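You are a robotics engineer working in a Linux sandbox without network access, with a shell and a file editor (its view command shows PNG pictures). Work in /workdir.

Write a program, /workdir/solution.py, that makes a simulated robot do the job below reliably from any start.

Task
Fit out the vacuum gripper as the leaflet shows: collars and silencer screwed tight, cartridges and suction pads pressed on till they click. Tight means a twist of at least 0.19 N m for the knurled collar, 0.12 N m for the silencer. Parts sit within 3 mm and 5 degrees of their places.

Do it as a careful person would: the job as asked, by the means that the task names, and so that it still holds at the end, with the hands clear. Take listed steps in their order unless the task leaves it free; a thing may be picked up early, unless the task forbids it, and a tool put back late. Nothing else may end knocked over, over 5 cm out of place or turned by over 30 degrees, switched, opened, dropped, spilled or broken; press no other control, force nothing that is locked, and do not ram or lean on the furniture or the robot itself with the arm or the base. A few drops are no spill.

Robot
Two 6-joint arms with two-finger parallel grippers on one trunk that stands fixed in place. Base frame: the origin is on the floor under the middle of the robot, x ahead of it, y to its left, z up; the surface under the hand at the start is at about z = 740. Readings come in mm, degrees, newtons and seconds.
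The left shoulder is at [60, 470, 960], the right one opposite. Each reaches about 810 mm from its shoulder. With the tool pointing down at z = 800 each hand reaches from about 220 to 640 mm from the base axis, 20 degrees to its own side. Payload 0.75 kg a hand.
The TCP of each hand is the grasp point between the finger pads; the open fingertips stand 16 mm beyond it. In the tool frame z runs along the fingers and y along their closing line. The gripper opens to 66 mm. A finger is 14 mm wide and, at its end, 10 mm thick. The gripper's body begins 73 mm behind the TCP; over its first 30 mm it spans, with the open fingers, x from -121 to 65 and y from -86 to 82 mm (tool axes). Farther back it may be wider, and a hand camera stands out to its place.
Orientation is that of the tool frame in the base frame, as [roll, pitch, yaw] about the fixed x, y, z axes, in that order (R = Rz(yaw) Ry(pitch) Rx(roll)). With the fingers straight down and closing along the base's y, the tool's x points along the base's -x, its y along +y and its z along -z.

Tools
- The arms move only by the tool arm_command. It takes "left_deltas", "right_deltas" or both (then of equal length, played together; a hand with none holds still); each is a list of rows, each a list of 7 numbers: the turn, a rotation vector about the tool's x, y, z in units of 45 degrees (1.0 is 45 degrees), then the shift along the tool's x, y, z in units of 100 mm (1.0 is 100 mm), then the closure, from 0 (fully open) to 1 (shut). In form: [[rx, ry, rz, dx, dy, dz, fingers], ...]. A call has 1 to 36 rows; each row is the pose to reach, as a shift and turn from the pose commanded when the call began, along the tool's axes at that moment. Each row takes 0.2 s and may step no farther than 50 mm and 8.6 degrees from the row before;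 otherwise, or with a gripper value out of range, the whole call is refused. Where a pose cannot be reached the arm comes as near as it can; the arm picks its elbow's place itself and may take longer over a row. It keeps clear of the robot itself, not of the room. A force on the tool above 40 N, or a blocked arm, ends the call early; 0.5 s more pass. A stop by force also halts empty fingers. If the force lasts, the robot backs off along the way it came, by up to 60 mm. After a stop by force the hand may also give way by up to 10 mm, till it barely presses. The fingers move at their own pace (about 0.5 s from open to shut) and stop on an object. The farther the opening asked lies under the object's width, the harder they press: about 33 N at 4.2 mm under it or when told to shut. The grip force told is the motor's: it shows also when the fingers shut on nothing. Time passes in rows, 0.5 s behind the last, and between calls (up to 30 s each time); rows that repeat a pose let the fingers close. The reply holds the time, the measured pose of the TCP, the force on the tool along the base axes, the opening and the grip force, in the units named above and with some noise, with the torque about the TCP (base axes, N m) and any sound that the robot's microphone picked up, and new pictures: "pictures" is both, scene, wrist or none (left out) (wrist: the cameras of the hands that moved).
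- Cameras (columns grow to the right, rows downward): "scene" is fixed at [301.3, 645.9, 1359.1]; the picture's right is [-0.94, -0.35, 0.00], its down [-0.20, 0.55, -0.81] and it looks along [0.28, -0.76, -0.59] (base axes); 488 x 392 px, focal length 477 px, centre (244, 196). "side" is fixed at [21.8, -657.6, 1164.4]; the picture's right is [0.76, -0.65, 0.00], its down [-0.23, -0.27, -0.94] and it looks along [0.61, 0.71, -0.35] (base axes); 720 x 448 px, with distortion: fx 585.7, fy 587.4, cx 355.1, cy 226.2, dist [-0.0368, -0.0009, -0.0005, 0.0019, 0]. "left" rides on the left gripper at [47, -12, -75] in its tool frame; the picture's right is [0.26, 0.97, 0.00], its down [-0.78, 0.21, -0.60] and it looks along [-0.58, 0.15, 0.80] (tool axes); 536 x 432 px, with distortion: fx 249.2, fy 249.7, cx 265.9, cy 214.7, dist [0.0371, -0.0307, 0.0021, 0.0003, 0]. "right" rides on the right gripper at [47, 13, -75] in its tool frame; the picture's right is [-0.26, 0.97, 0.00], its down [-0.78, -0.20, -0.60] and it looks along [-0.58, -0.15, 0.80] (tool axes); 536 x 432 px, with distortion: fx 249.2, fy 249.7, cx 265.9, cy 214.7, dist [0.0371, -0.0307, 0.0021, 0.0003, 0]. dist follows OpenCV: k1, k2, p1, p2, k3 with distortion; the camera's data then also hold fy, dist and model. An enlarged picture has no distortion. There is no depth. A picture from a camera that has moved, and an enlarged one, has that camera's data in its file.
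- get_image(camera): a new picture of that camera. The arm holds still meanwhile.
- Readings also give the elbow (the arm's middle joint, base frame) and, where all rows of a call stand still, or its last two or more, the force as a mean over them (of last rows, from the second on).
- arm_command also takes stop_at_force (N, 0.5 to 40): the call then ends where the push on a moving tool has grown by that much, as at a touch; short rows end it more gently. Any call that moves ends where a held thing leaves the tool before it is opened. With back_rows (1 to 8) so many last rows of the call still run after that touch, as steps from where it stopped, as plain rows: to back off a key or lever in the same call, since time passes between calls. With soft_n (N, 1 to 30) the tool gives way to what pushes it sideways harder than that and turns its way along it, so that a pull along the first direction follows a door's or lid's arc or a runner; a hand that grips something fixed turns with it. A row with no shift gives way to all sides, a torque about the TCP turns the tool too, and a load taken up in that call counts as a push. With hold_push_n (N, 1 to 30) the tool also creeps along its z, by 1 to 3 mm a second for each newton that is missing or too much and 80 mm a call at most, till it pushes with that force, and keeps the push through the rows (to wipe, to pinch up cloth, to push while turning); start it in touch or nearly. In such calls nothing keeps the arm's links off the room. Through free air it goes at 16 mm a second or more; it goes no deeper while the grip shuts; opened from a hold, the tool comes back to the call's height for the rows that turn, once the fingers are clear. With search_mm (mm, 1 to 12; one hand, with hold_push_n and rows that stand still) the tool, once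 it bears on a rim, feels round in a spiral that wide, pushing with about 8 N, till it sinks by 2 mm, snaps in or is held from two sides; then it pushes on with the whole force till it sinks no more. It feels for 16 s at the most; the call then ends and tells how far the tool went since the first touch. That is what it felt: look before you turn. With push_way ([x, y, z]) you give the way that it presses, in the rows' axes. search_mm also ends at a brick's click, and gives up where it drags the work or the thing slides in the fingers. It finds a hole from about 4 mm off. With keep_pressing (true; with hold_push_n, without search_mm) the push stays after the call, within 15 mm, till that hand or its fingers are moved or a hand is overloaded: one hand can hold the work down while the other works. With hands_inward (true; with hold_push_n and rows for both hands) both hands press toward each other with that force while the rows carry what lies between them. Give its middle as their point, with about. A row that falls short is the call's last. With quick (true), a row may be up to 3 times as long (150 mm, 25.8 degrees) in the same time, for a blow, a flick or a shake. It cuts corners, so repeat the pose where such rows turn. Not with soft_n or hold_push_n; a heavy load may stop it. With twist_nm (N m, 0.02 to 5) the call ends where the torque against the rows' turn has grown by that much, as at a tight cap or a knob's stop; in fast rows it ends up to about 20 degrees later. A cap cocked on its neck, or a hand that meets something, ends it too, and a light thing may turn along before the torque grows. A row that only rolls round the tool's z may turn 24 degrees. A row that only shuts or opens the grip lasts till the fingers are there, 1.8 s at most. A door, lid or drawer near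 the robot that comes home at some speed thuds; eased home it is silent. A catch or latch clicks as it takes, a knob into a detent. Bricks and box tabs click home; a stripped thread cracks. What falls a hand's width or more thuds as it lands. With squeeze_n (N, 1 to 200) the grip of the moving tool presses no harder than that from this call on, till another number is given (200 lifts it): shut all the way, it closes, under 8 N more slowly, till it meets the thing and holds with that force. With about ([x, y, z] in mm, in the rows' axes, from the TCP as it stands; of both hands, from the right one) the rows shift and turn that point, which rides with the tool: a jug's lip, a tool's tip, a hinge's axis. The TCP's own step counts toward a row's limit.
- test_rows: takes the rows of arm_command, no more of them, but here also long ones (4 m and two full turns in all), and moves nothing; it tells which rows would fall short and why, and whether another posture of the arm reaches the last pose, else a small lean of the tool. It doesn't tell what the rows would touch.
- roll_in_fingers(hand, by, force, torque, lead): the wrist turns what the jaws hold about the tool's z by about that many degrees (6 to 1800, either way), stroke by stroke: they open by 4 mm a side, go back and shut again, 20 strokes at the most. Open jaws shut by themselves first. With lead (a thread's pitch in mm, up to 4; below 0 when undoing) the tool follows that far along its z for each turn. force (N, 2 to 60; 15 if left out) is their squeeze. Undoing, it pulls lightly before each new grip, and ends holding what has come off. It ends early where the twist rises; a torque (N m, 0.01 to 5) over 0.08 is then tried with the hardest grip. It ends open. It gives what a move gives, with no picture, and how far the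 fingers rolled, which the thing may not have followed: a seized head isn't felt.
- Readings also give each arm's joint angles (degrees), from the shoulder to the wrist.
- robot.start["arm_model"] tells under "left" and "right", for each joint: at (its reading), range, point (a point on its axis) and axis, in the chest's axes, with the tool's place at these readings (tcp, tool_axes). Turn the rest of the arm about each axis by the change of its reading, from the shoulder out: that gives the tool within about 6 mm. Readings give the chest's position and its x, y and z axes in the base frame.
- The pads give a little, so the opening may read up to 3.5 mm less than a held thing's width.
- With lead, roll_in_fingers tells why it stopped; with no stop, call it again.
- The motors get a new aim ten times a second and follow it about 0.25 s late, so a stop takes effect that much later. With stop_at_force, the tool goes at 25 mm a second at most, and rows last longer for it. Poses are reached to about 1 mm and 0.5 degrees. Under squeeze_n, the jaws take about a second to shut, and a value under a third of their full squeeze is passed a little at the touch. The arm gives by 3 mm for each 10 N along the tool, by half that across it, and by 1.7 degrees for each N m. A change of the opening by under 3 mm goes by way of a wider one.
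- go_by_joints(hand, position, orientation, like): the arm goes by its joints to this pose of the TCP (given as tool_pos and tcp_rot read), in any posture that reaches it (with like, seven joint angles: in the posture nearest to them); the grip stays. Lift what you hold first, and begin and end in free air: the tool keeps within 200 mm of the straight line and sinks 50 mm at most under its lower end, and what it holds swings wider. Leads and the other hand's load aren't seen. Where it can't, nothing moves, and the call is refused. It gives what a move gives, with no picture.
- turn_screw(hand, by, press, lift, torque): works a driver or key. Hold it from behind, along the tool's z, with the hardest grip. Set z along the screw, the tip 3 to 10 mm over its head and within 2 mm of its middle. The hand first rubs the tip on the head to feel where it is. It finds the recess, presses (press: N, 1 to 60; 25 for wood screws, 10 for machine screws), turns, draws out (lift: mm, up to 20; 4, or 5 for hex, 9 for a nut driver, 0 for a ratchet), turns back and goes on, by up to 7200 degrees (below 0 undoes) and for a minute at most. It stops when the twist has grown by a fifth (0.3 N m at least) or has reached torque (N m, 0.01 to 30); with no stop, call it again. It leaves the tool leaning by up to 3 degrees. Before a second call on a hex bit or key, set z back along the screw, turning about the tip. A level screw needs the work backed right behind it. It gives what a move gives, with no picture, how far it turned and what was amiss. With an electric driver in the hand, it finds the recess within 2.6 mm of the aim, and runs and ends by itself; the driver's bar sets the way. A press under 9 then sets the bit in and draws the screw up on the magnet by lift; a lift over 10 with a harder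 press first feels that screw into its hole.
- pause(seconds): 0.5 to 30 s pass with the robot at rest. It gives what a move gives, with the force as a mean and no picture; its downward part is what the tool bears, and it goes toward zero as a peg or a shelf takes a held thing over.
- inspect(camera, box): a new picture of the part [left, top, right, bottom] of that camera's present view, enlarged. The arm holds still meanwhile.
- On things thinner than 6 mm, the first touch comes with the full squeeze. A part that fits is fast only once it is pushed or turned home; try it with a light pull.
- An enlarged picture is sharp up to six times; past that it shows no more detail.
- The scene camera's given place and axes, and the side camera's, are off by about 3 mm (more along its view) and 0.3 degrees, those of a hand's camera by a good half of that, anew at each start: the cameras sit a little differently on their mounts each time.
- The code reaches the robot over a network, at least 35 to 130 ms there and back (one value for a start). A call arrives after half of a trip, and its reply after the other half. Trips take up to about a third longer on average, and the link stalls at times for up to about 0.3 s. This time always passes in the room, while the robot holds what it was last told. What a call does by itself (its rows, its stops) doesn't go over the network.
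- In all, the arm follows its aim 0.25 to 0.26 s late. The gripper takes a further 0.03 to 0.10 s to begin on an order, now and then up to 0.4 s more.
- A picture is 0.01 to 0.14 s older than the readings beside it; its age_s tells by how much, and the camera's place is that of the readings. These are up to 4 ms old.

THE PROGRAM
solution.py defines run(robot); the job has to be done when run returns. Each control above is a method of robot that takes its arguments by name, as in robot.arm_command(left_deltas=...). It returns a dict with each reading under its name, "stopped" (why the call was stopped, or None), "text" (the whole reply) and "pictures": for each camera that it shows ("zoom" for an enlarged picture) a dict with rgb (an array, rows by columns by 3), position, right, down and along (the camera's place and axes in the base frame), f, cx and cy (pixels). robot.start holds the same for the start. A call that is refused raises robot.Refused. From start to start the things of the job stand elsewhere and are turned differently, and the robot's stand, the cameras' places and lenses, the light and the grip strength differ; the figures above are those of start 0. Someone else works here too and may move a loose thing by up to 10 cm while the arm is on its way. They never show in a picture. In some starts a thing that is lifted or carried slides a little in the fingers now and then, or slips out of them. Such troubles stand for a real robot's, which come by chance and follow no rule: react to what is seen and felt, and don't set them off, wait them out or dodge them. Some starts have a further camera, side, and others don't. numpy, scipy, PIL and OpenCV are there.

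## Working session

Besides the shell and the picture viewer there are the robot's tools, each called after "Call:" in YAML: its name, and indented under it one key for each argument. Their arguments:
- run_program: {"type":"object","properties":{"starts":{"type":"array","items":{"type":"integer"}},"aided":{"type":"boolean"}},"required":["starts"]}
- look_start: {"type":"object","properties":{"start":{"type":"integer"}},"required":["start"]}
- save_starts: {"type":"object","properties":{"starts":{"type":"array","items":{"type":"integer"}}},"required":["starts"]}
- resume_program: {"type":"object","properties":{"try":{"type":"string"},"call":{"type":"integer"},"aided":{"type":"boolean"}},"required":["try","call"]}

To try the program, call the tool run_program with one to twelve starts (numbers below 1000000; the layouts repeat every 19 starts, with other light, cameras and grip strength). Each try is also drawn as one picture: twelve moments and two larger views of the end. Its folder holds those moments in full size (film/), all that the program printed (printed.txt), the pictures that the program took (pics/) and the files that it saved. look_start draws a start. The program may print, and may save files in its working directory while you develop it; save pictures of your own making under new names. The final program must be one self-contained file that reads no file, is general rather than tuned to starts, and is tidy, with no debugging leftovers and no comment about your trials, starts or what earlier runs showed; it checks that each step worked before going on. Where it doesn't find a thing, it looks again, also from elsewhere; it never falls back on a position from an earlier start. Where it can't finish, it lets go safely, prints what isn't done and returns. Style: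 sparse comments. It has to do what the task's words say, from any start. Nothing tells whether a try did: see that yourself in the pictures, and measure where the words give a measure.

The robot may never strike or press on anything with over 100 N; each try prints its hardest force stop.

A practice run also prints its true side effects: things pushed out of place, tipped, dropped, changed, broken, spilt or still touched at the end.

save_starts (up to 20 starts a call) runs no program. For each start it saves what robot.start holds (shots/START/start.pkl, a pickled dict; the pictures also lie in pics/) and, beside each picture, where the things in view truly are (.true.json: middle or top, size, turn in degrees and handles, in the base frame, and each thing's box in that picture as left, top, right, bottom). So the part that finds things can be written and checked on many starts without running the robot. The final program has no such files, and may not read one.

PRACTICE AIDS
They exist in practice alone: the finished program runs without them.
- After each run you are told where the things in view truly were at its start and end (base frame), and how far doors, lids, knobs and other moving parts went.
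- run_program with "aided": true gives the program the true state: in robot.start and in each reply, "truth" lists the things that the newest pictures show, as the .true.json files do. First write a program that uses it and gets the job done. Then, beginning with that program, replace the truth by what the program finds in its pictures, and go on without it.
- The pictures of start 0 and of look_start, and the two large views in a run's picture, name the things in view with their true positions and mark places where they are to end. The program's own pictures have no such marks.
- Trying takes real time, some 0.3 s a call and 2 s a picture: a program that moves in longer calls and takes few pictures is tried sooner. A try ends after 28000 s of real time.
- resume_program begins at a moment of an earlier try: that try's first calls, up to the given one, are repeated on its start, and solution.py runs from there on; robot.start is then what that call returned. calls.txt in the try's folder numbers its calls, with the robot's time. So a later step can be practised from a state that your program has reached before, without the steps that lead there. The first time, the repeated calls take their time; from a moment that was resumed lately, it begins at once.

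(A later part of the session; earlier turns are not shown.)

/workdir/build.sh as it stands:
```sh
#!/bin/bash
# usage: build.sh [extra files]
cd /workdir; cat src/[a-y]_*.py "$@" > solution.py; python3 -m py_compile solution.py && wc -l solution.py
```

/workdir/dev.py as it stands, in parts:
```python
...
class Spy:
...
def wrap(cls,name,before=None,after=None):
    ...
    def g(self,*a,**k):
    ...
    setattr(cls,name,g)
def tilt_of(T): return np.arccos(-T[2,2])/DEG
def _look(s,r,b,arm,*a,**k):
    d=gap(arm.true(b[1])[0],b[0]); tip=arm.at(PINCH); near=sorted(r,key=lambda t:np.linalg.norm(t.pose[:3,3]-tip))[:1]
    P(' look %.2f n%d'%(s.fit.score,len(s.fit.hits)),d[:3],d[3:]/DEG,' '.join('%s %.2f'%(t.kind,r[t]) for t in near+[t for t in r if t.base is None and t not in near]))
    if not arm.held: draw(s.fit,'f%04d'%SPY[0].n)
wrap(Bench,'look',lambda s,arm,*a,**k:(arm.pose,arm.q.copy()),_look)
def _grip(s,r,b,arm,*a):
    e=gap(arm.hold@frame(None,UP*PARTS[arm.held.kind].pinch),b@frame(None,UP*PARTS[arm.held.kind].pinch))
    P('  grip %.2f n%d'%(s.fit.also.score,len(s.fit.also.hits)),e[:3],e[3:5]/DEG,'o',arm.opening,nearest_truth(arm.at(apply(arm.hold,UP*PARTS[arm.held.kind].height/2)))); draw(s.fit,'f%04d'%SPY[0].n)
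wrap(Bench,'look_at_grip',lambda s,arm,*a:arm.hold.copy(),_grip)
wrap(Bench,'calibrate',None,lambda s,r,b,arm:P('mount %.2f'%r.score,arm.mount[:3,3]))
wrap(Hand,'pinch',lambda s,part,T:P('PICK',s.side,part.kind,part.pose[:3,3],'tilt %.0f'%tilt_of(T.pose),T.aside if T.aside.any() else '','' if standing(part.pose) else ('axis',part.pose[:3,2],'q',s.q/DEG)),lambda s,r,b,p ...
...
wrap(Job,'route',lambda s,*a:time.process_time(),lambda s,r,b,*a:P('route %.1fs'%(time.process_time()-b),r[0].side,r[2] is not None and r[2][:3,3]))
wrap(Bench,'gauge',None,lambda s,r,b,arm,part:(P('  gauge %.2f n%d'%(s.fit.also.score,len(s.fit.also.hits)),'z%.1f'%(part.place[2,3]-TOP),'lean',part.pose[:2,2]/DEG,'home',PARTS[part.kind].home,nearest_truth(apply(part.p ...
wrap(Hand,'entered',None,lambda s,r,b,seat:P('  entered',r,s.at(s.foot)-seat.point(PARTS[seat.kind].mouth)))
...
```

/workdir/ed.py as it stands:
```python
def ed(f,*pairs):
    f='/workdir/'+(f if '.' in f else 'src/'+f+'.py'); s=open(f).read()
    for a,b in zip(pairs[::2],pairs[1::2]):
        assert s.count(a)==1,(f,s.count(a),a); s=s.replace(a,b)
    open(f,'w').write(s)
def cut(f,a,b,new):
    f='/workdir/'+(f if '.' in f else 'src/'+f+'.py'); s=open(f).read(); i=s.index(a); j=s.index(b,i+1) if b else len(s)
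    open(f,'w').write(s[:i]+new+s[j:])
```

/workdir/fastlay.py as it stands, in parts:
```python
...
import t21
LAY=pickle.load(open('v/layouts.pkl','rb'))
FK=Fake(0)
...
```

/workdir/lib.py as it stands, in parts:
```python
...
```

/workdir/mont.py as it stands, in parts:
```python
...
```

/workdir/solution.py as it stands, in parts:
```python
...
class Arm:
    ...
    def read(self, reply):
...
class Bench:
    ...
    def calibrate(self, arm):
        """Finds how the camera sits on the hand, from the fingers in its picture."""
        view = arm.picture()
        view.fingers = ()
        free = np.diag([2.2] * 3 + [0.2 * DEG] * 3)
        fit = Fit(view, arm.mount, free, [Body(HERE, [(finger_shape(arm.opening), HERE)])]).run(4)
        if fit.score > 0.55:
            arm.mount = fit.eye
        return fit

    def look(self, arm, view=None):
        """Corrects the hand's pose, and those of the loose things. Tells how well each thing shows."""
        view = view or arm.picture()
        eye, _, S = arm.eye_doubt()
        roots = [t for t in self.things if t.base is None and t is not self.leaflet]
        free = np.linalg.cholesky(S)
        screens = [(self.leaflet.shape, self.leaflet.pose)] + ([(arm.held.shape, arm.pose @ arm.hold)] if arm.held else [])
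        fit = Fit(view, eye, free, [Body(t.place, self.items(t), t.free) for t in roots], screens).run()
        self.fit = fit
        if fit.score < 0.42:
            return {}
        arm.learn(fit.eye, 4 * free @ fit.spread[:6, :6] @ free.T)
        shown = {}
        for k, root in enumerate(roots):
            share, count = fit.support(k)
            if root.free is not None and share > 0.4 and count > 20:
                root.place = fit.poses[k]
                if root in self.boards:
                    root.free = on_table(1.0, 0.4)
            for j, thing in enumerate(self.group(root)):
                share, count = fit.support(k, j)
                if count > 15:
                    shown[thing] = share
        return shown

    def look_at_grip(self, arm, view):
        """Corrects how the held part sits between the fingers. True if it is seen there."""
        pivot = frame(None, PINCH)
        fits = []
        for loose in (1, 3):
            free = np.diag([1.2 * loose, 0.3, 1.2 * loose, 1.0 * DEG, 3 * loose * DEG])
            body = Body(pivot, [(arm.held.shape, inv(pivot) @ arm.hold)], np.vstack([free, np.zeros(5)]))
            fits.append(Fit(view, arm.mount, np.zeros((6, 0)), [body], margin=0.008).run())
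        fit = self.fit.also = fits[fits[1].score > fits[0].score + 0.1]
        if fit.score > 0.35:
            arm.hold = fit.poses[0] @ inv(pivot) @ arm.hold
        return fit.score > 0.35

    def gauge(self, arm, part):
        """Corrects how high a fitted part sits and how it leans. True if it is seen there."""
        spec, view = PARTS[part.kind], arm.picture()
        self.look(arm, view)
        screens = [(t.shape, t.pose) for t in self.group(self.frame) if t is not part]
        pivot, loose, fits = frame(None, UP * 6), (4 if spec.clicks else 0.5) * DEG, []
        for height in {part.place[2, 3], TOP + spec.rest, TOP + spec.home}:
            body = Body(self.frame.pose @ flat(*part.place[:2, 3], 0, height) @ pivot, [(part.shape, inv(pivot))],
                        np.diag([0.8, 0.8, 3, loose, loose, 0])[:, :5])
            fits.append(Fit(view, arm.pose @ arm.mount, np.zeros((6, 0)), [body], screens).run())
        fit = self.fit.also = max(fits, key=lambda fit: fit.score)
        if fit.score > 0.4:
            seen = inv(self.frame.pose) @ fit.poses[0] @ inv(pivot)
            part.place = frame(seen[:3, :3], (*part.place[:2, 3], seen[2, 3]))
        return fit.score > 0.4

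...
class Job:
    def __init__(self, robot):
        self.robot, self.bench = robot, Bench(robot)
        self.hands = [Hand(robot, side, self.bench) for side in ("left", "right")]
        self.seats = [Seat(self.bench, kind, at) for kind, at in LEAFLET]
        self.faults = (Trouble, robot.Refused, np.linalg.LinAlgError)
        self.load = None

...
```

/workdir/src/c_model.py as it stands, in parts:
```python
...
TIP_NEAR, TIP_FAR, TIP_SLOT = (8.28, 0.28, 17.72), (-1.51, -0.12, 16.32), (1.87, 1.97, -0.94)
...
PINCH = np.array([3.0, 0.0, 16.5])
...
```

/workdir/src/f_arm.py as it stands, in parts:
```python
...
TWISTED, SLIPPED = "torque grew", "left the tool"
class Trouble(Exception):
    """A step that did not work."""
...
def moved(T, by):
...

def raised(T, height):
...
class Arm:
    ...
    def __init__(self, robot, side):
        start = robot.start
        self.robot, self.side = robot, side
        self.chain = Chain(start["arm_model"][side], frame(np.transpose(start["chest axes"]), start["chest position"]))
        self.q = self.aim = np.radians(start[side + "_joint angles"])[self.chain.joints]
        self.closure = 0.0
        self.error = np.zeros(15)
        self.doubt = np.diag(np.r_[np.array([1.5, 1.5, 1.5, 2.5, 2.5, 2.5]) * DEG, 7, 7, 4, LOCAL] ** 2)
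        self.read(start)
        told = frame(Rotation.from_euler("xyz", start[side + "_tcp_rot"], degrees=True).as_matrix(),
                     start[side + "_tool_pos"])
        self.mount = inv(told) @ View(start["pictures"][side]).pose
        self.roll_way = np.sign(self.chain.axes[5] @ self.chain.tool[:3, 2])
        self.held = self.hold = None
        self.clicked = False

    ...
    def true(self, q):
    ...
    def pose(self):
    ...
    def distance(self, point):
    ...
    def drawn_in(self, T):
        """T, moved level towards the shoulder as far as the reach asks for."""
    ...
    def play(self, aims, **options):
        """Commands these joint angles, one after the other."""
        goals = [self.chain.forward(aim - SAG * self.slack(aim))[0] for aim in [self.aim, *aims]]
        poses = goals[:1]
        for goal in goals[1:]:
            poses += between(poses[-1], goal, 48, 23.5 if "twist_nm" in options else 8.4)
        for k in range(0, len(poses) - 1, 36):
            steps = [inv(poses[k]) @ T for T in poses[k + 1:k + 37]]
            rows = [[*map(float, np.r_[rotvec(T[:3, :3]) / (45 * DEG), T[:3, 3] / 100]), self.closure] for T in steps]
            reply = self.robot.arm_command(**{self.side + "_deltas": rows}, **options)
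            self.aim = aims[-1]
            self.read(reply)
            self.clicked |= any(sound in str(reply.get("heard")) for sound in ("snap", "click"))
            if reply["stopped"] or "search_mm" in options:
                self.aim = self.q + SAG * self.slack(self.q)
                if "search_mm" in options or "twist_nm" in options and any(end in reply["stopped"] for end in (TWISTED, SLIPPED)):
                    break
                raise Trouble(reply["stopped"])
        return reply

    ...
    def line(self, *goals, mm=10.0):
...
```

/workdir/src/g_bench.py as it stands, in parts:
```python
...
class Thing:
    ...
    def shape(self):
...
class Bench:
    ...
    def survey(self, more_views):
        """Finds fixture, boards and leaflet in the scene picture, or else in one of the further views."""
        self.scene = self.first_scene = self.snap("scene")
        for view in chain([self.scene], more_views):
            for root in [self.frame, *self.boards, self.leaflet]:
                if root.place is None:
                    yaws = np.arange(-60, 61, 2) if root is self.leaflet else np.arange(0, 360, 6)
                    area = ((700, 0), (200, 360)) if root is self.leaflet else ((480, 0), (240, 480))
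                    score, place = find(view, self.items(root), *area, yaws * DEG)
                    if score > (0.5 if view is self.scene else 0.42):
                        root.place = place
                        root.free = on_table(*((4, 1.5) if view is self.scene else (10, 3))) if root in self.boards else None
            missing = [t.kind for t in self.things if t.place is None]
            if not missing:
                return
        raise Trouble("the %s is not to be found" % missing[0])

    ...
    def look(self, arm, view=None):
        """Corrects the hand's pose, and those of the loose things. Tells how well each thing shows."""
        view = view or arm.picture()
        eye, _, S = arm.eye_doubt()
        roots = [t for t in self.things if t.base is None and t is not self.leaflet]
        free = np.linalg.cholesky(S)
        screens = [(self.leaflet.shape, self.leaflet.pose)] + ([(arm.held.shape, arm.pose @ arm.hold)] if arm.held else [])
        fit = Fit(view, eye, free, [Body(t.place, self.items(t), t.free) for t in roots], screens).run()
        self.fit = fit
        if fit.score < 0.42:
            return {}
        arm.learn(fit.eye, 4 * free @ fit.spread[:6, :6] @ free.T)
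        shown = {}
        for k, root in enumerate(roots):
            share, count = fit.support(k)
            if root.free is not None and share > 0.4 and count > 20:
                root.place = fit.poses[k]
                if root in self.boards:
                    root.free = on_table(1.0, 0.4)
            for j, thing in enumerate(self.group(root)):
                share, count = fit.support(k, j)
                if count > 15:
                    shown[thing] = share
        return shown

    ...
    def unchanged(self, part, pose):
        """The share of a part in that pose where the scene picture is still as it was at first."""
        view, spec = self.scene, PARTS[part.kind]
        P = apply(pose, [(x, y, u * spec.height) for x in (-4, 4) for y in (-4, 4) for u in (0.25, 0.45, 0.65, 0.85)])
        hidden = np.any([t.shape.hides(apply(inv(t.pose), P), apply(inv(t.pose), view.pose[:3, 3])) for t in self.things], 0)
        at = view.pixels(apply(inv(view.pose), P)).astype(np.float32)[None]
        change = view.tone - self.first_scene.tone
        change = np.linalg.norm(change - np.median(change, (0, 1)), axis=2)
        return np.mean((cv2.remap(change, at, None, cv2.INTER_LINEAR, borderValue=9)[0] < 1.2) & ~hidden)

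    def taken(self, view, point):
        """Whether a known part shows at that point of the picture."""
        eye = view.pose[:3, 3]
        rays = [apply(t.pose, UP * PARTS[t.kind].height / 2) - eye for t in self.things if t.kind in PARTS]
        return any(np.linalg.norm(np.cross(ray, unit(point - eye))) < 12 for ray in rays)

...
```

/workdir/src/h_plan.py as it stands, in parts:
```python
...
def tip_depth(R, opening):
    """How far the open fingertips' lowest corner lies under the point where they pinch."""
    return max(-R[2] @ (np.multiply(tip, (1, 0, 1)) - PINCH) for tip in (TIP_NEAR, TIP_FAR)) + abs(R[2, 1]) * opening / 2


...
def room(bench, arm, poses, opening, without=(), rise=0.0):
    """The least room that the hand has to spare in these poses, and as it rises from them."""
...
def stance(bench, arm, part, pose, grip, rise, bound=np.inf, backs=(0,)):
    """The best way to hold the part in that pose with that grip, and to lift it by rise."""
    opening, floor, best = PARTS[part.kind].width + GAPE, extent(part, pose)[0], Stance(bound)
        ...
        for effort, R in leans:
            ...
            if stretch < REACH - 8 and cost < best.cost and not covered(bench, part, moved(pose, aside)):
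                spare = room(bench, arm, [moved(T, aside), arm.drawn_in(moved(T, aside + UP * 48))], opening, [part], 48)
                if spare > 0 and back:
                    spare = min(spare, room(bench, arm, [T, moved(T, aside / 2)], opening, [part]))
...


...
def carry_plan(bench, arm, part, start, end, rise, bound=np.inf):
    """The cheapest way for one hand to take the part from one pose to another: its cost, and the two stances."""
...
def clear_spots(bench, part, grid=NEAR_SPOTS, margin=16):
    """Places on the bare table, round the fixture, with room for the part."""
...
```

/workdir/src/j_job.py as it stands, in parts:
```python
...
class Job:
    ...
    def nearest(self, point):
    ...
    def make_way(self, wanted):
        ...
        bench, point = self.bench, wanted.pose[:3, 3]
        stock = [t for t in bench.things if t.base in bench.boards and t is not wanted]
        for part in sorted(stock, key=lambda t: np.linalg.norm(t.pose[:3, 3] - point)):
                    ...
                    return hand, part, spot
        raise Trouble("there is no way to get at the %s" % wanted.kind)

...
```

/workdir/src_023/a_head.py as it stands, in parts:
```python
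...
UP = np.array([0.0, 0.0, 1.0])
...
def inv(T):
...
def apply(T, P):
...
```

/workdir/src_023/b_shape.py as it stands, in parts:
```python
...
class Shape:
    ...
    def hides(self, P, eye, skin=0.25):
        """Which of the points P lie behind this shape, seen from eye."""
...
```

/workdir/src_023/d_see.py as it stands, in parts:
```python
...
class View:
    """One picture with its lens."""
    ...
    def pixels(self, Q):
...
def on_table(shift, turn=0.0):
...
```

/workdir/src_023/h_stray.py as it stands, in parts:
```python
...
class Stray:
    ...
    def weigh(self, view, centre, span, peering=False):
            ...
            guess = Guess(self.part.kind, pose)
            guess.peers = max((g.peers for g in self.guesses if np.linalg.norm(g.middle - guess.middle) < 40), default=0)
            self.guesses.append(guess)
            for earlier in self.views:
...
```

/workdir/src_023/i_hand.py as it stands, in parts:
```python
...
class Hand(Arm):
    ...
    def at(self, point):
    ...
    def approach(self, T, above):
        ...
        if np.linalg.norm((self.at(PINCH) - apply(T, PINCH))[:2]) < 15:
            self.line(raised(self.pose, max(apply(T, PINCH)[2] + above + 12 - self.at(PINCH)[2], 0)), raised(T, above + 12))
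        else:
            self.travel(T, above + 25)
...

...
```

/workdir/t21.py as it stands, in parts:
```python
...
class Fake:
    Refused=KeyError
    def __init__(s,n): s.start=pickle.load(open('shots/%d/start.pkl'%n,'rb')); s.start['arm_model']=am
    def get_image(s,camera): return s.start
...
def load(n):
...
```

```bash
cd /workdir && ls shots shots/3/pics; python3 -c "
import json,glob
f=sorted(glob.glob('shots/3/pics/*scene*true.json'))[0]
d=json.load(open(f)); 
L=d['things'] if isinstance(d,dict) else d
print(d.keys() if isinstance(d,dict) else '')
for t in L: print(str(t)[:220])
" | cut -c1-230 | awk 'NR<4 || !/sleeve|collar|suction pad/' | head -30
```

```text
shots:
0
1
10
11
12
13
14
15
16
17
18
2
3
4
5
6
7
8
9

shots/3/pics:
000_left.json
000_left.png
000_left.true.json
000_right.json
000_right.png
000_right.true.json
000_scene.json
000_scene.png
000_scene.true.json
000_side.json
000_side.png
000_side.true.json
dict_keys(['time_s', 'things'])
{'name': 'spacer sleeve', 'centre': [584.0, 284.0, 765.0], 'size': [19.0, 19.0, 22.0], 'yaw': 89.0, 'tilt': 0, 'foot_top_z': [754.0, 776.0], 'box': [201, 109, 209, 121]}
{'name': 'spacer sleeve', 'centre': [583.0, 224.0, 765.0], 'size': [19.0, 19.0, 22.0], 'yaw': 89.0, 'tilt': 0, 'foot_top_z': [754.0, 776.0], 'box': [217, 127, 225, 138]}
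{'name': 'silencer', 'centre': [660.0, -239.0, 784.0], 'size': [21.0, 21.0, 52.0], 'yaw': 59.0, 'tilt': 0, 'foot_top_z': [758.0, 810.0], 'box': [379, 254, 394, 268]}
{'name': 'ejector cartridge', 'centre': [685.0, -198.0, 771.0], 'size': [21.0, 21.0, 42.0], 'yaw': 59.0, 'tilt': 0, 'foot_top_z': [750.0, 792.0], 'box': [374, 234, 386, 246]}
{'name': 'filter cartridge', 'centre': [635.0, -280.0, 768.0], 'size': [21.0, 21.0, 36.0], 'yaw': 59.0, 'tilt': 0, 'foot_top_z': [750.0, 786.0], 'box': [384, 279, 396, 290]}
{'name': 'brown mailer front wall', 'centre': [406.0, -670.0, 741.0], 'moves': 'turns', 'axis': [0.0, 1.0, 0.0], 'pivot': [435.0, -670.0, 741.0], 'now': 0.0, 'shut_open': [90.0, 0.0]}
```

```bash
cd /workdir && cat > t59.py <<'E'
from lib import *
LAY=pickle.load(open('v/layouts.pkl','rb')); ims=[]
for n in range(19):
    st=pickle.load(open('shots/%d/start.pkl'%n,'rb')); cam='side' if 'side' in st['pictures'] else 'scene'
    v=View(st['pictures'][cam]); W,H=336,240
    u,w=np.meshgrid(np.linspace(210,-210,W),np.linspace(1,0,H))
    P=np.c_[150*w.ravel(),u.ravel(),2+260*w.ravel()]
    uv=v.pixels(apply(inv(v.pose)@LAY[n][1],P)).astype(np.float32).reshape(H,W,2)
    im=cv2.remap(v.rgb,uv,None,cv2.INTER_CUBIC); im=np.clip(im*(230./np.percentile(im,80)),0,255).astype(np.uint8)
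    cv2.putText(im,'%d %s'%(n,cam),(200,14),0,.5,(255,0,0),1); ims.append(im)
ims.append(ims[0]*0)
cv2.imwrite('v/leaflets.png',np.vstack([np.hstack(ims[i:i+5]) for i in range(0,20,5)])[...,::-1])
E
python3 t59.py
```

```text
(no output)
```

View /workdir/v/leaflets.png

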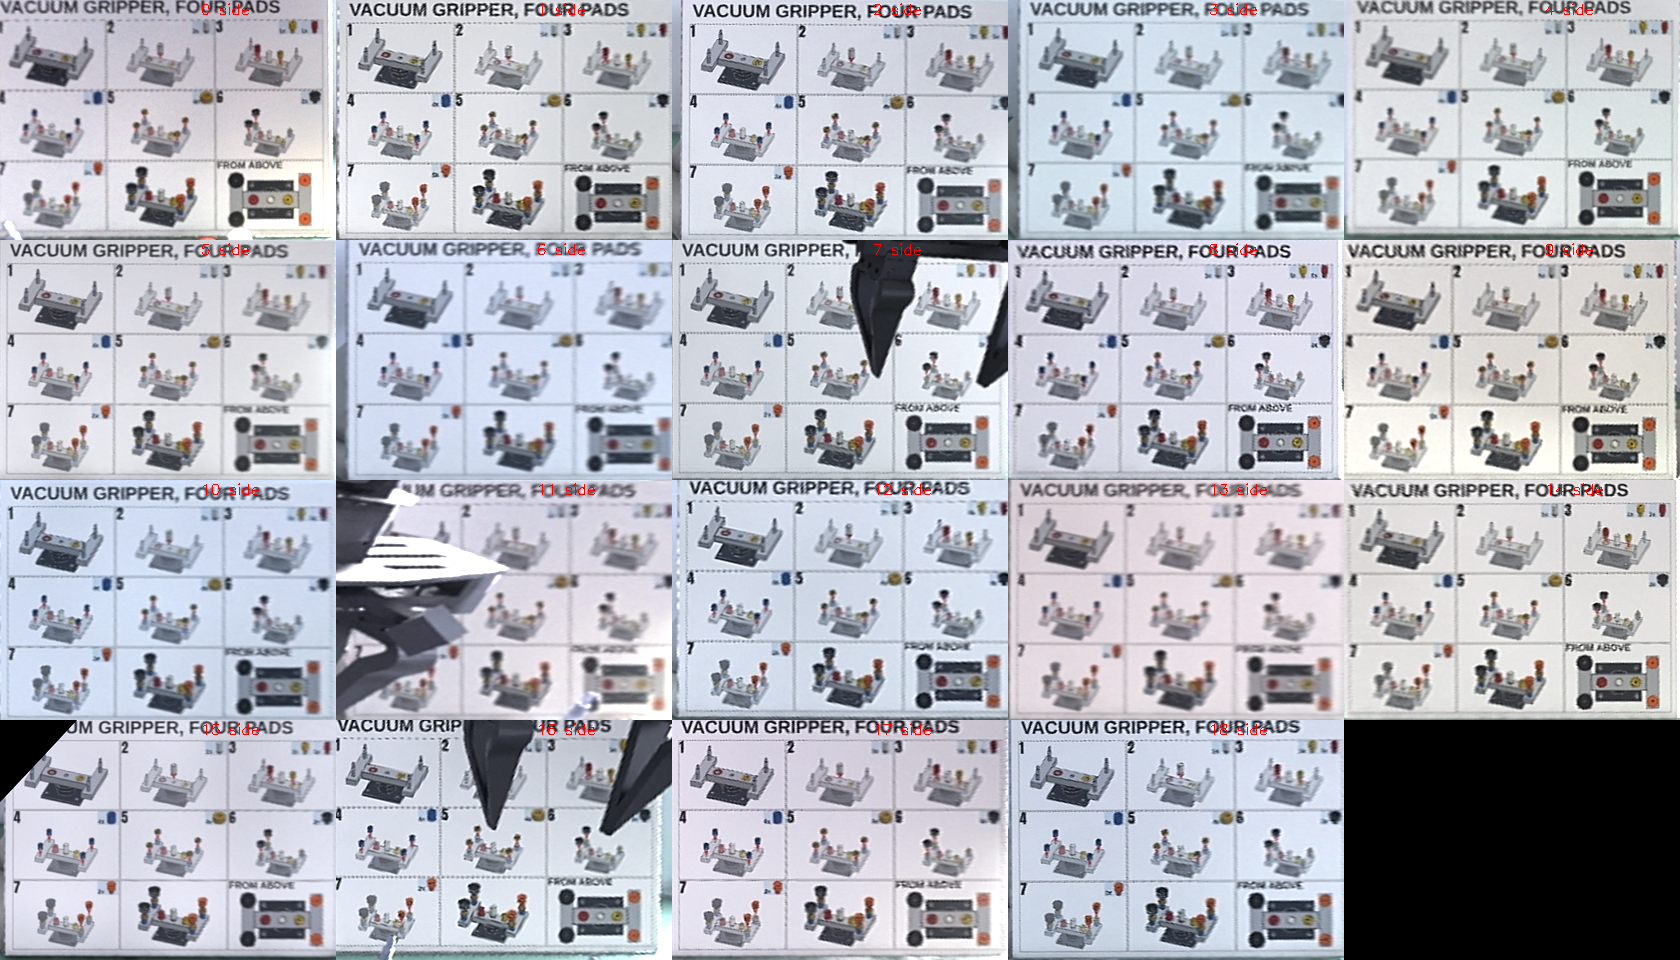

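```bash
cd /workdir && python3 - <<'E'
from ed import *
ed('g_bench','''            arm.mount = fit.eye
        return fit
''','''            arm.mount = fit.eye
''','''        self.fit = fit
''','','''fit = self.fit.also = fits[''','''fit = fits[''','''fit = self.fit.also = max(''','''fit = max(''')
ed('j_job','(Trouble, robot.Refused, np.linalg.LinAlgError)','(Trouble, robot.Refused, ValueError, cv2.error)')
s=open('dev.py').read()
s=s.replace("def tilt_of(T)","""FITS=[]; DEPTH=[0]
def _in(s,*a): DEPTH[0]+=1
def _out(s,r,b,*a):
    DEPTH[0]-=1
    if not DEPTH[0]: FITS.append(s); del FITS[:-6]
wrap(Fit,'run',_in,_out)
def since(fit): return FITS[[f is fit for f in FITS].index(True)+1:]
def tilt_of(T)""")
s=s.replace("def _look(s,r,b,arm,*a,**k):\n","def _look(s,r,b,arm,*a,**k):\n    s.fit=FITS[-1]\n")
s=s.replace("def _grip(s,r,b,arm,*a):\n","def _grip(s,r,b,arm,*a):\n    s.fit.also=FITS[-1] if FITS[-1].score>FITS[-2].score+.1 else FITS[-2]\n")
s=s.replace("P('mount %.2f'%r.score,","P('mount %.2f'%FITS[-1].score,")
s=s.replace("lambda s,r,b,arm,part:(P('  gauge","lambda s,r,b,arm,part:(setattr(s.fit,'also',max(since(s.fit),key=lambda f:f.score)),P('  gauge")
open('dev.py','w').write(s)
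E
./build.sh; awk 'length>120 {print FILENAME": "FNR": "length}' src/*.py; python3 - <<'E'
import ast,collections
t=ast.parse(open('/workdir/solution.py').read()); used=collections.Counter(); defs=[]
for n in ast.walk(t):
    if isinstance(n,ast.Name) and isinstance(n.ctx,ast.Load): used[n.id]+=1
    if isinstance(n,ast.Attribute) and isinstance(n.ctx,ast.Load): used[n.attr]+=1
    if isinstance(n,(ast.FunctionDef,ast.ClassDef)): defs.append(n.name)
    if isinstance(n,ast.Name) and isinstance(n.ctx,ast.Store): defs.append(n.id)
    if isinstance(n,ast.Attribute) and isinstance(n.ctx,ast.Store): defs.append(n.attr)
    if isinstance(n,ast.alias): defs.append(n.asname or n.name)
print(sorted({d for d in defs if not used[d]}))
for f in ast.walk(t):
    if isinstance(f,ast.FunctionDef):
        loads={n.id for n in ast.walk(f) if isinstance(n,ast.Name) and isinstance(n.ctx,ast.Load)}
        un=[x for x in {n.id for n in ast.walk(f) if isinstance(n,ast.Name) and isinstance(n.ctx,ast.Store)}|{a.arg for a in f.args.args} if x not in loads and x not in('_','self')]
        if un: print(f.name,un)
E
cat o1.txt o2.txt | cut -c1-330
```

```text
1898 solution.py
src/f_arm.py: 186: 130
src/g_bench.py: 60: 125
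src/g_bench.py: 90: 123
src/g_bench.py: 176: 125
src/h_plan.py: 16: 121
src/h_plan.py: 102: 121
src/h_stray.py: 45: 121
src/i_hand.py: 46: 124
src/j_job.py: 105: 124
['_', 'total']
hunt ['total']

17 15s sil r36 Sl18|eje r39()l12|fil r30
```

```bash
cd /workdir && python3 - <<'E'
from ed import *
ed('f_arm','''                if "search_mm" in options or "twist_nm" in options and any(end in reply["stopped"] for end in (TWISTED, SLIPPED)):
                    break
                raise Trouble(reply["stopped"])
''','''                ends = (TWISTED, SLIPPED) if "twist_nm" in options else ()
                if "search_mm" in options or any(end in reply["stopped"] for end in ends):
                    break
                raise Trouble(reply["stopped"])
''')
ed('g_bench','''                        root.free = on_table(*((4, 1.5) if view is self.scene else (10, 3))) if root in self.boards else None
''','''                        if root in self.boards:
                            root.free = on_table(4, 1.5) if view is self.scene else on_table(10, 3)
''','''        screens = [(self.leaflet.shape, self.leaflet.pose)] + ([(arm.held.shape, arm.pose @ arm.hold)] if arm.held else [])
''','''        screens = [(self.leaflet.shape, self.leaflet.pose)]
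        if arm.held:
            screens.append((arm.held.shape, arm.pose @ arm.hold))
''','''        hidden = np.any([t.shape.hides(apply(inv(t.pose), P), apply(inv(t.pose), view.pose[:3, 3])) for t in self.things], 0)
''','''        eye = view.pose[:3, 3]
        hidden = np.any([t.shape.hides(apply(inv(t.pose), P), apply(inv(t.pose), eye)) for t in self.things], 0)
''')
ed('h_plan','''    return max(-R[2] @ (np.multiply(tip, (1, 0, 1)) - PINCH) for tip in (TIP_NEAR, TIP_FAR)) + abs(R[2, 1]) * opening / 2
''','''    corners = np.array([TIP_NEAR, TIP_FAR]) * (1, 0, 1) - PINCH
    return (corners @ -R[2]).max() + abs(R[2, 1]) * opening / 2
''','''                spare = room(bench, arm, [moved(T, aside), arm.drawn_in(moved(T, aside + UP * 48))], opening, [part], 48)
''','''                way_up = [moved(T, aside), arm.drawn_in(moved(T, aside + UP * 48))]
                spare = room(bench, arm, way_up, opening, [part], 48)
''')
ed('h_stray','''            guess.peers = max((g.peers for g in self.guesses if np.linalg.norm(g.middle - guess.middle) < 40), default=0)
''','''            guess.peers = max([0] + [g.peers for g in self.guesses if np.linalg.norm(g.middle - guess.middle) < 40])
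''')
ed('i_hand','''            self.line(raised(self.pose, max(apply(T, PINCH)[2] + above + 12 - self.at(PINCH)[2], 0)), raised(T, above + 12))
''','''            rise = max(apply(T, PINCH)[2] + above + 12 - self.at(PINCH)[2], 0)
            self.line(raised(self.pose, rise), raised(T, above + 12))
''')
cut('j_job','        stock = [t for t in bench.things','        raise Trouble("there is no way','''        stock = [(np.linalg.norm(t.pose[:3, 3] - point), t) for t in bench.things if t.base in bench.boards]
        for part in (t for apart, t in sorted(stock, key=first) if 0 < apart < 120):
            hand = self.nearest(part.pose[:3, 3])
            spots = [p for p in clear_spots(bench, part, FAR_SPOTS, 30) if np.linalg.norm(p - point) > 160]
            for spot in (frame(None, p) for p in sorted(spots, key=lambda p: abs(hand.distance(p) - 480))[:6]):
                if carry_plan(bench, hand, part, part.pose, spot, 14)[1]:
                    return hand, part, spot
''')
E
./build.sh; sleep 540; cat o1.txt o2.txt | tr -d '\000' | cut -c1-330
```

```text
1906 solution.py
0 [514.  23.] [ 39. 238.] -20 [  49. -208.] -9 100s sil r30 Sl16|eje r30()l12|fil r21|sle l15|sle l0|sle l0()r24|sle l27|col l15 Sl11|col l0 Sl0|col l0()r24 Sr21|col l30 Sr1|lar r0()l15|lar r9()l0|sma r27|sma r6
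1 [514.  23.] [  9. 206.] -10 [   0. -188.] -6 116s sil r30 Sl16|eje r21()l12|fil r21|sle l15|sle l0|sle l0()r24|sle l27|col l15 Sl11|col l0 Sl0|col l0()r24 Sr21|col l27 Sr1|lar r0()l15|lar r6()l0|sma r27|sma r6
2 [ 358. -126.] [ 13. 215.] -14 [  77. -200.] 3 39s sil r0 Sr0|eje r0|fil r0|sle r12|sle l3|sle r15|sle l0()r0|col r6 Sr0|col l3 Sl0|col r9 Sr0|col r24 Sr0|lar r0|lar r0|sma r0|sma r0
3 [515.  20.] [ 88. 234.] 20 [  40. -213.] -6 98s sil r30 Sl18|eje r24()l12|fil r21|sle l18|sle l6|sle l18()r24|sle l30|col l18 Sl13|col l0 Sl0|col l0()r24 Sr20|col l30 Sr0|lar r0()l18|lar r6()l3|sma r24|sma r6
4 [410. 121.] [-25. 209.] -30 [  14. -237.] 11 20s sil r30 Sl0|eje r9()l0|fil r24|sle l0|sle l0|sle l9|sle l0|col l0 Sl0|col l0 Sl0|col l9 Sl5|col l0 Sl0|lar l21|lar r0()l0|sma l18|sma r9
5 [512.  29.] [ 72. 203.] -21 [   6. -241.] 13 61s sil r30 Sl12|eje r12()l6|fil r21|sle l12|sle l9|sle l39|sle l24|col l12 Sl8|col l0 Sl0|col l39 Sr19|col l24 Sr0|lar r0()l12|lar r3()l0|sma r24|sma r6
6 [518.  18.] [ 34. 176.] 0 [  28. -257.] -2 90s sil r30 Sl19|eje r18()l15|fil r21|sle l18|sle l3|sle l15()r24|sle l33|col l18 Sl14|col l0 Sl0|col l0()r24 Sr20|col l33 Sr0|lar r0()l18|lar r9()l0|sma r24|sma r6
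0 [515.  20.] [-10. 209.] 29 [  91. -256.] -27 115s sil r27 Sl18|eje r30()l12|fil r18|sle l18|sle l0|sle l0()r21|sle l30|col l18 Sl13|col l0 Sl0|col l0()r24 Sr18|col l30 Sr0|lar r0()l18|lar r39|sma r24|sma r3
1 [403. -78.] [ -5. 235.] 29 [  40. -246.] 15 106s sil r0 Sr0|eje r0|fil r0|sle l12|sle l0|sle l0()r0|sle l0()r0|col l12 Sl7|col l0 Sl0|col r27 Sr0|col l0()r0 Sr0|lar r18|lar r3|sma r0|sma r0
2 [514.  18.] [-20. 211.] 26 [  38. -245.] 22 115s sil r27 Sl19|eje r18()l15|fil r18|sle l18|sle l0|sle l0()r21|sle l30|col l18 Sl13|col l0 Sl0|col l0()r24 Sr19|col l33 Sr0|lar r0()l18|lar r39|sma r24|sma r3
3 [453.  61.] [  5. 229.] -4 [  73. -202.] -6 38s sil r24 Sl0|eje r24()l0|fil r15|sle l0|sle l0|sle l27|sle l12|col l0 Sl0|col l0 Sl0|col l27 Sr13|col l12 Sr0|lar r0()l0|lar r6()l0|sma r18|sma r3
4 [518.  18.] [ 49. 218.] -25 [  25. -244.] -3 87s sil r27 Sl18|eje r18()l12|fil r18|sle l18|sle l6|sle l18()r24|sle l30|col l18 Sl13|col l0 Sl0|col l0()r24 Sr19|col l30 Sr0|lar r0()l18|lar r9()l0|sma r24|sma r3
5 [515.  20.] [-24. 213.] 14 [  42. -186.] 2 85s sil r27 Sl16|eje r30()l12|fil r18|sle l15|sle l0|sle l0()r21|sle l27|col l15 Sl10|col l0 Sl0|col l0()r21 Sr18|col l30 Sr0|lar r0()l15|lar r9()l0|sma r21|sma r3
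6 [414.  15.] [-31. 185.] 7 [  32. -267.] -12 32s sil r9 Sl1|eje r18|fil r0|sle l0|sle l0|sle l0()r3|sle l18|col l0 Sl0|col l0 Sl0|col l33 Sr0|col l18 Sr0|lar r0()l0|lar r24|sma r3|sma r0
```

```bash
cd /workdir && pgrep -af t58.py; grep -c . o1.txt o2.txt; grep FAIL o1.txt o2.txt; ls; wc -l src/*; cat build.sh
```

```text
o1.txt:7
o2.txt:7
G.pkl
__pycache__
base0.py
build.sh
calib_shapes.py
dev.py
drops.py
e0.py
e1.py
e10.py
e11.py
e12.py
e2.py
e3.py
e4.py
e5.py
e6.py
e7.py
e8.py
e9.py
ed.py
fastlay.py
hp.pkl
kin0.py
lib.py
mont.py
o1.txt
o2.txt
o38.txt
par.pkl
par2.pkl
pics
replay.py
runs
shots
showlog.py
sl.py
so.sh
solution.py
src
src_013
src_019
src_020
src_023
start0
t1.py
t10.py
t11.py
t12.py
t13.py
t14.py
t15.py
t16.py
t17.py
t18.py
t19.py
t2.py
t20.py
t21.py
t22.py
t23.py
t24.py
t25.py
t26.py
t27.py
t28.py
t29.py
t3.py
t30.py
t31.py
t32.py
t33.py
t34.py
t35.py
t36.py
t37.py
t38.py
t39.py
t4.py
t40.py
t41.py
t42.py
t43.py
t44.py
t45.py
t46.py
t47.py
t48.py
t49.py
t5.py
t50.py
t51.py
t52.py
t53.py
t54.py
t55.py
t56.py
t57.py
t58.py
t59.py
t6.py
t7.py
t8.py
t9.py
tools.py
v
   68 src/a_head.py
   99 src/b_shape.py
  195 src/c_model.py
  222 src/d_see.py
   48 src/e_hunt.py
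  239 src/f_arm.py
  217 src/g_bench.py
  188 src/h_plan.py
   54 src/h_stray.py
  278 src/i_hand.py
  288 src/j_job.py
   10 src/y_run.py
 1906 total
#!/bin/bash
# usage: build.sh [extra files]
cd /workdir; cat src/[a-y]_*.py "$@" > solution.py; python3 -m py_compile solution.py && wc -l solution.py
```

```bash
cd /workdir && cat dev.py; cat e12.py
```

```text
import pickle, time, sys, traceback, os
np.set_printoptions(precision=1, suppress=True, linewidth=220)
LOG, EXTRA = [], []
class Spy:
    def __init__(self, robot, n=0):
        self.r, self.n, self.start, self.Refused, self.truth, self.t = robot, n, robot.start, robot.Refused, None, 0
    def __getattr__(self, name):
        if name.startswith('__'): raise AttributeError(name)
        f = getattr(self.r, name)
        def call(**k):
            r = f(**k); self.n += 1; self.t = r.get('t', self.t)
            if r.get("truth"): self.truth = r["truth"]
            LOG.append((self.n, name, k, {a: b for a, b in r.items() if a not in ("pictures", "text")}))
            if 'search_mm' in k: P('SEEK',r['text'][-200:].replace('\n',' | '))
            if r.get('heard') or (r.get('stopped') and 'torque grew' not in r['stopped']): P('!!', r.get('heard'), r.get('stopped'))
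            return r
        return call
SPY=[None]
def P(*a): print('#%d t%.0f'%(SPY[0].n,SPY[0].t),*a,flush=True)
def draw(fit, name):
    im = cv2.resize((255 * (fit.view.rgb / 255.) ** .75).astype(np.uint8), None, fx=1.5, fy=1.5, interpolation=cv2.INTER_CUBIC)
    for f in (fit, getattr(fit, "also", None)):
        if f is not None and len(f.hits):
            for u, h in zip(f.flow()[0], f.hits):
                cv2.circle(im, tuple(np.round(((u + .5) * 1.5 - .5) * 16).astype(int)), 12, (0, 255, 0) if h > .4 else (255, 0, 255), -1, cv2.LINE_AA, 4)
    cv2.imwrite(name + ".jpg", im[..., ::-1], [cv2.IMWRITE_JPEG_QUALITY, 80])
def truths():
    t=SPY[0].truth or []; return [x for x in (t['things'] if isinstance(t,dict) else t) if 'centre' in x and 'tilt' in x]
def nearest_truth(p):
    th=[t for t in truths() if 'board' not in t['name']]
    if not th: return ''
    t=min(th,key=lambda t:np.linalg.norm(t['centre']-p)); return 'true %s %s d%s yaw %s tilt %s'%(t['name'][:8],t['centre'],t['centre']-p,t['yaw'],t['tilt'])
def wrap(cls,name,before=None,after=None):
    f=getattr(cls,name)
    def g(self,*a,**k):
        b=before(self,*a,**k) if before else None
        r=f(self,*a,**k)
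        if after: after(self,r,b,*a,**k)
        return r
    setattr(cls,name,g)
FITS=[]; DEPTH=[0]
def _in(s,*a): DEPTH[0]+=1
def _out(s,r,b,*a):
    DEPTH[0]-=1
    if not DEPTH[0]: FITS.append(s); del FITS[:-6]
wrap(Fit,'run',_in,_out)
def since(fit): return FITS[[f is fit for f in FITS].index(True)+1:]
def tilt_of(T): return np.arccos(-T[2,2])/DEG
def _look(s,r,b,arm,*a,**k):
    s.fit=FITS[-1]
    d=gap(arm.true(b[1])[0],b[0]); tip=arm.at(PINCH); near=sorted(r,key=lambda t:np.linalg.norm(t.pose[:3,3]-tip))[:1]
    P(' look %.2f n%d'%(s.fit.score,len(s.fit.hits)),d[:3],d[3:]/DEG,' '.join('%s %.2f'%(t.kind,r[t]) for t in near+[t for t in r if t.base is None and t not in near]))
    if not arm.held: draw(s.fit,'f%04d'%SPY[0].n)
wrap(Bench,'look',lambda s,arm,*a,**k:(arm.pose,arm.q.copy()),_look)
def _grip(s,r,b,arm,*a):
    s.fit.also=FITS[-1] if FITS[-1].score>FITS[-2].score+.1 else FITS[-2]
    e=gap(arm.hold@frame(None,UP*PARTS[arm.held.kind].pinch),b@frame(None,UP*PARTS[arm.held.kind].pinch))
    P('  grip %.2f n%d'%(s.fit.also.score,len(s.fit.also.hits)),e[:3],e[3:5]/DEG,'o',arm.opening,nearest_truth(arm.at(apply(arm.hold,UP*PARTS[arm.held.kind].height/2)))); draw(s.fit,'f%04d'%SPY[0].n)
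wrap(Bench,'look_at_grip',lambda s,arm,*a:arm.hold.copy(),_grip)
wrap(Bench,'calibrate',None,lambda s,r,b,arm:P('mount %.2f'%FITS[-1].score,arm.mount[:3,3]))
wrap(Hand,'pinch',lambda s,part,T:P('PICK',s.side,part.kind,part.pose[:3,3],'tilt %.0f'%tilt_of(T.pose),T.aside if T.aside.any() else '','' if standing(part.pose) else ('axis',part.pose[:3,2],'q',s.q/DEG)),lambda s,r,b,part,T:P('  held o',s.opening,apply(s.hold,T.point)-PINCH))
wrap(Hand,'lower',lambda s,*a,**k:SPY[0].n,lambda s,r,b,p,g,*a,**k:SPY[0].n>b and P('  lower %d calls'%(SPY[0].n-b),g-s.at(p),'F',s.push))
wrap(Hand,'sink',lambda s,*a,**k:SPY[0].n,lambda s,r,b,g,*a,**k:P('  sink %d calls'%(SPY[0].n-b),s.at(s.foot)-g,'F',s.push))
wrap(Hand,'insert',lambda s,seat,T:P('INSERT',seat.kind,seat.at,'tilt %.0f'%tilt_of(T)))
wrap(Hand,'set_down',lambda s,end,T:P('SET',end[:3,3],'slant %.0f'%slant(end),'tilt %.0f'%tilt_of(T)))
wrap(Hand,'screw',lambda s,*a:P('SCREW',s.side),lambda s,r,b,*a:P('screwed',r,'tilt %.0f'%tilt_of(s.pose)))
wrap(Arm,'roll',lambda s,*a,**k:(s.rolled,s.opening),lambda s,r,b,to,pace,*k:k and P('  roll %.0f..%.0f'%(b[0],s.rolled),k,r[r.find(':')+2:][:14] and 'STOP '+r[r.find(':')+2:][:14],'tw %.2f'%s.twist,'o',b[1],s.opening,'F',s.push))
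wrap(Job,'route',lambda s,*a:time.process_time(),lambda s,r,b,*a:P('route %.1fs'%(time.process_time()-b),r[0].side,r[2] is not None and r[2][:3,3]))
wrap(Bench,'gauge',None,lambda s,r,b,arm,part:(setattr(s.fit,'also',max(since(s.fit),key=lambda f:f.score)),P('  gauge %.2f n%d'%(s.fit.also.score,len(s.fit.also.hits)),'z%.1f'%(part.place[2,3]-TOP),'lean',part.pose[:2,2]/DEG,'home',PARTS[part.kind].home,nearest_truth(apply(part.pose,UP*PARTS[part.kind].height/2))),draw(s.fit,'f%04d'%SPY[0].n)))
wrap(Hand,'entered',None,lambda s,r,b,seat:P('  entered',r,s.at(s.foot)-seat.point(PARTS[seat.kind].mouth)))
wrap(Hand,'lift',lambda s,h:(SPY[0].n,s.at(PINCH)),lambda s,r,b,h:P('  lift %d calls'%(SPY[0].n-b[0]),s.at(PINCH)-b[1],'o',s.opening))
def _rep(s,why):
    P('TROUBLE',why,[f.name for f in traceback.extract_tb(sys.exc_info()[2]) if f.name!='g'][2:])
Job.report=_rep
wrap(Job,'search',lambda s,part,seat:P('SEARCH',part.kind,part.pose[:3,3]),lambda s,r,b,part,seat:P('  found' if part in s.bench.things else '  NOT found',part.pose[:3,3],part.pose[:3,2],part.base and part.base.kind,[(t['centre'],t['tilt']) for t in truths() if part.kind.split()[0] in t['name']]))
wrap(Stray,'weigh',lambda s,*a,**k:time.process_time(),lambda s,r,b,v,*a,**k:P('  weigh %.0fs'%(time.process_time()-b),'wrist' if v.fingers else 'zoom',[('%.2f'%g.worth,int(g.peers),g.middle.round().astype(int).tolist(),round(g.pose[2,2]),'B'*bool(g.base)) for g in sorted(s.guesses,key=lambda g:-g.worth)[:3]]))
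wrap(Bench,'follow_boards',lambda s:[b.pose for b in s.boards],lambda s,r,old:P('boards moved',[gap(b.pose,o)[[0,1,5]]*[1,1,57] for b,o in zip(s.boards,old)]))
wrap(Job,'fill',lambda s,seat:P('=====',seat.kind,seat.at),lambda s,r,b,seat:P('done',seat.done))
real_run=run
def main(robot):
    real_run(robot); robot.get_image(camera='scene')
    P('END',[(t['name'][:5],t['tilt']) for t in truths() if t['tilt']>2])
def run(robot):
    EXTRA.append({k:v for k,v in robot.start.items() if k!='pictures'})
    out=sys.stdout; sys.stdout=open('out.txt','w'); SPY[0]=Spy(robot)
    try: main(SPY[0])
    except Exception: traceback.print_exc(file=sys.stdout); print(traceback.format_exc()[-200:],file=out)
    finally:
        pickle.dump((robot.start.get('arm_model'),LOG,[],EXTRA),open('log.pkl','wb')); sys.stdout.flush(); sys.stdout=out

def main(robot):
    rng=np.random.default_rng(int(abs(robot.start['left_tool_pos'][0]*1000+robot.start['right_tool_pos'][1]*10)))
    job=Job(robot); job.prepare(); b=job.bench
    for kind in rng.permutation(list(PARTS)):
        kind=str(kind); seats=[s for s in job.seats if s.kind==kind]; seat=seats[rng.integers(len(seats))]; P('=====',kind)
        try:
            parts=[t for t in b.things if t.kind==kind]; part=parts[rng.integers(len(parts))]
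            hand=job.nearest(part.pose[:3,3]); A,B=job.grasp(hand,part,part.pose,14); hand.take_out(A.aside); hand.lift(15)
            R=hand.pose[:3,:3]@rot([0,-(rng.choice([25,40]) if kind in('collar','sleeve') else 20)*DEG*(1 if slant(hand.pose)<20 else -0.6),0]); a=rng.uniform(0,6.3)
            hand.line(pinch_pose(hand.at(PINCH)+np.r_[np.cos(a),np.sin(a),0]*rng.uniform(8,20),R))
            hand.fingers(PARTS[kind].width+10); robot.pause(seconds=2); hand.fingers(0)
        except job.faults as why:
            job.report(why); job.clear_hands(); continue
        upset=True
        for k in range(9):
            try:
                if upset: job.recover(seat); upset=False
                if part not in b.things and not any(h.held for h in job.hands): break
                if part in b.things and standing(part.pose): break
                job.step(seat)
            except job.faults as why:
                job.report(why); upset=True
        try:
            for h in job.hands: h.withdraw()
            job.peer(part.pose[:3,3])
        except job.faults as why: job.report(why)
        P('RESULT',kind,'steps',k,part in b.things,nearest_truth(apply(part.pose,UP*PARTS[kind].height/2)))
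        job.clear_hands()
```

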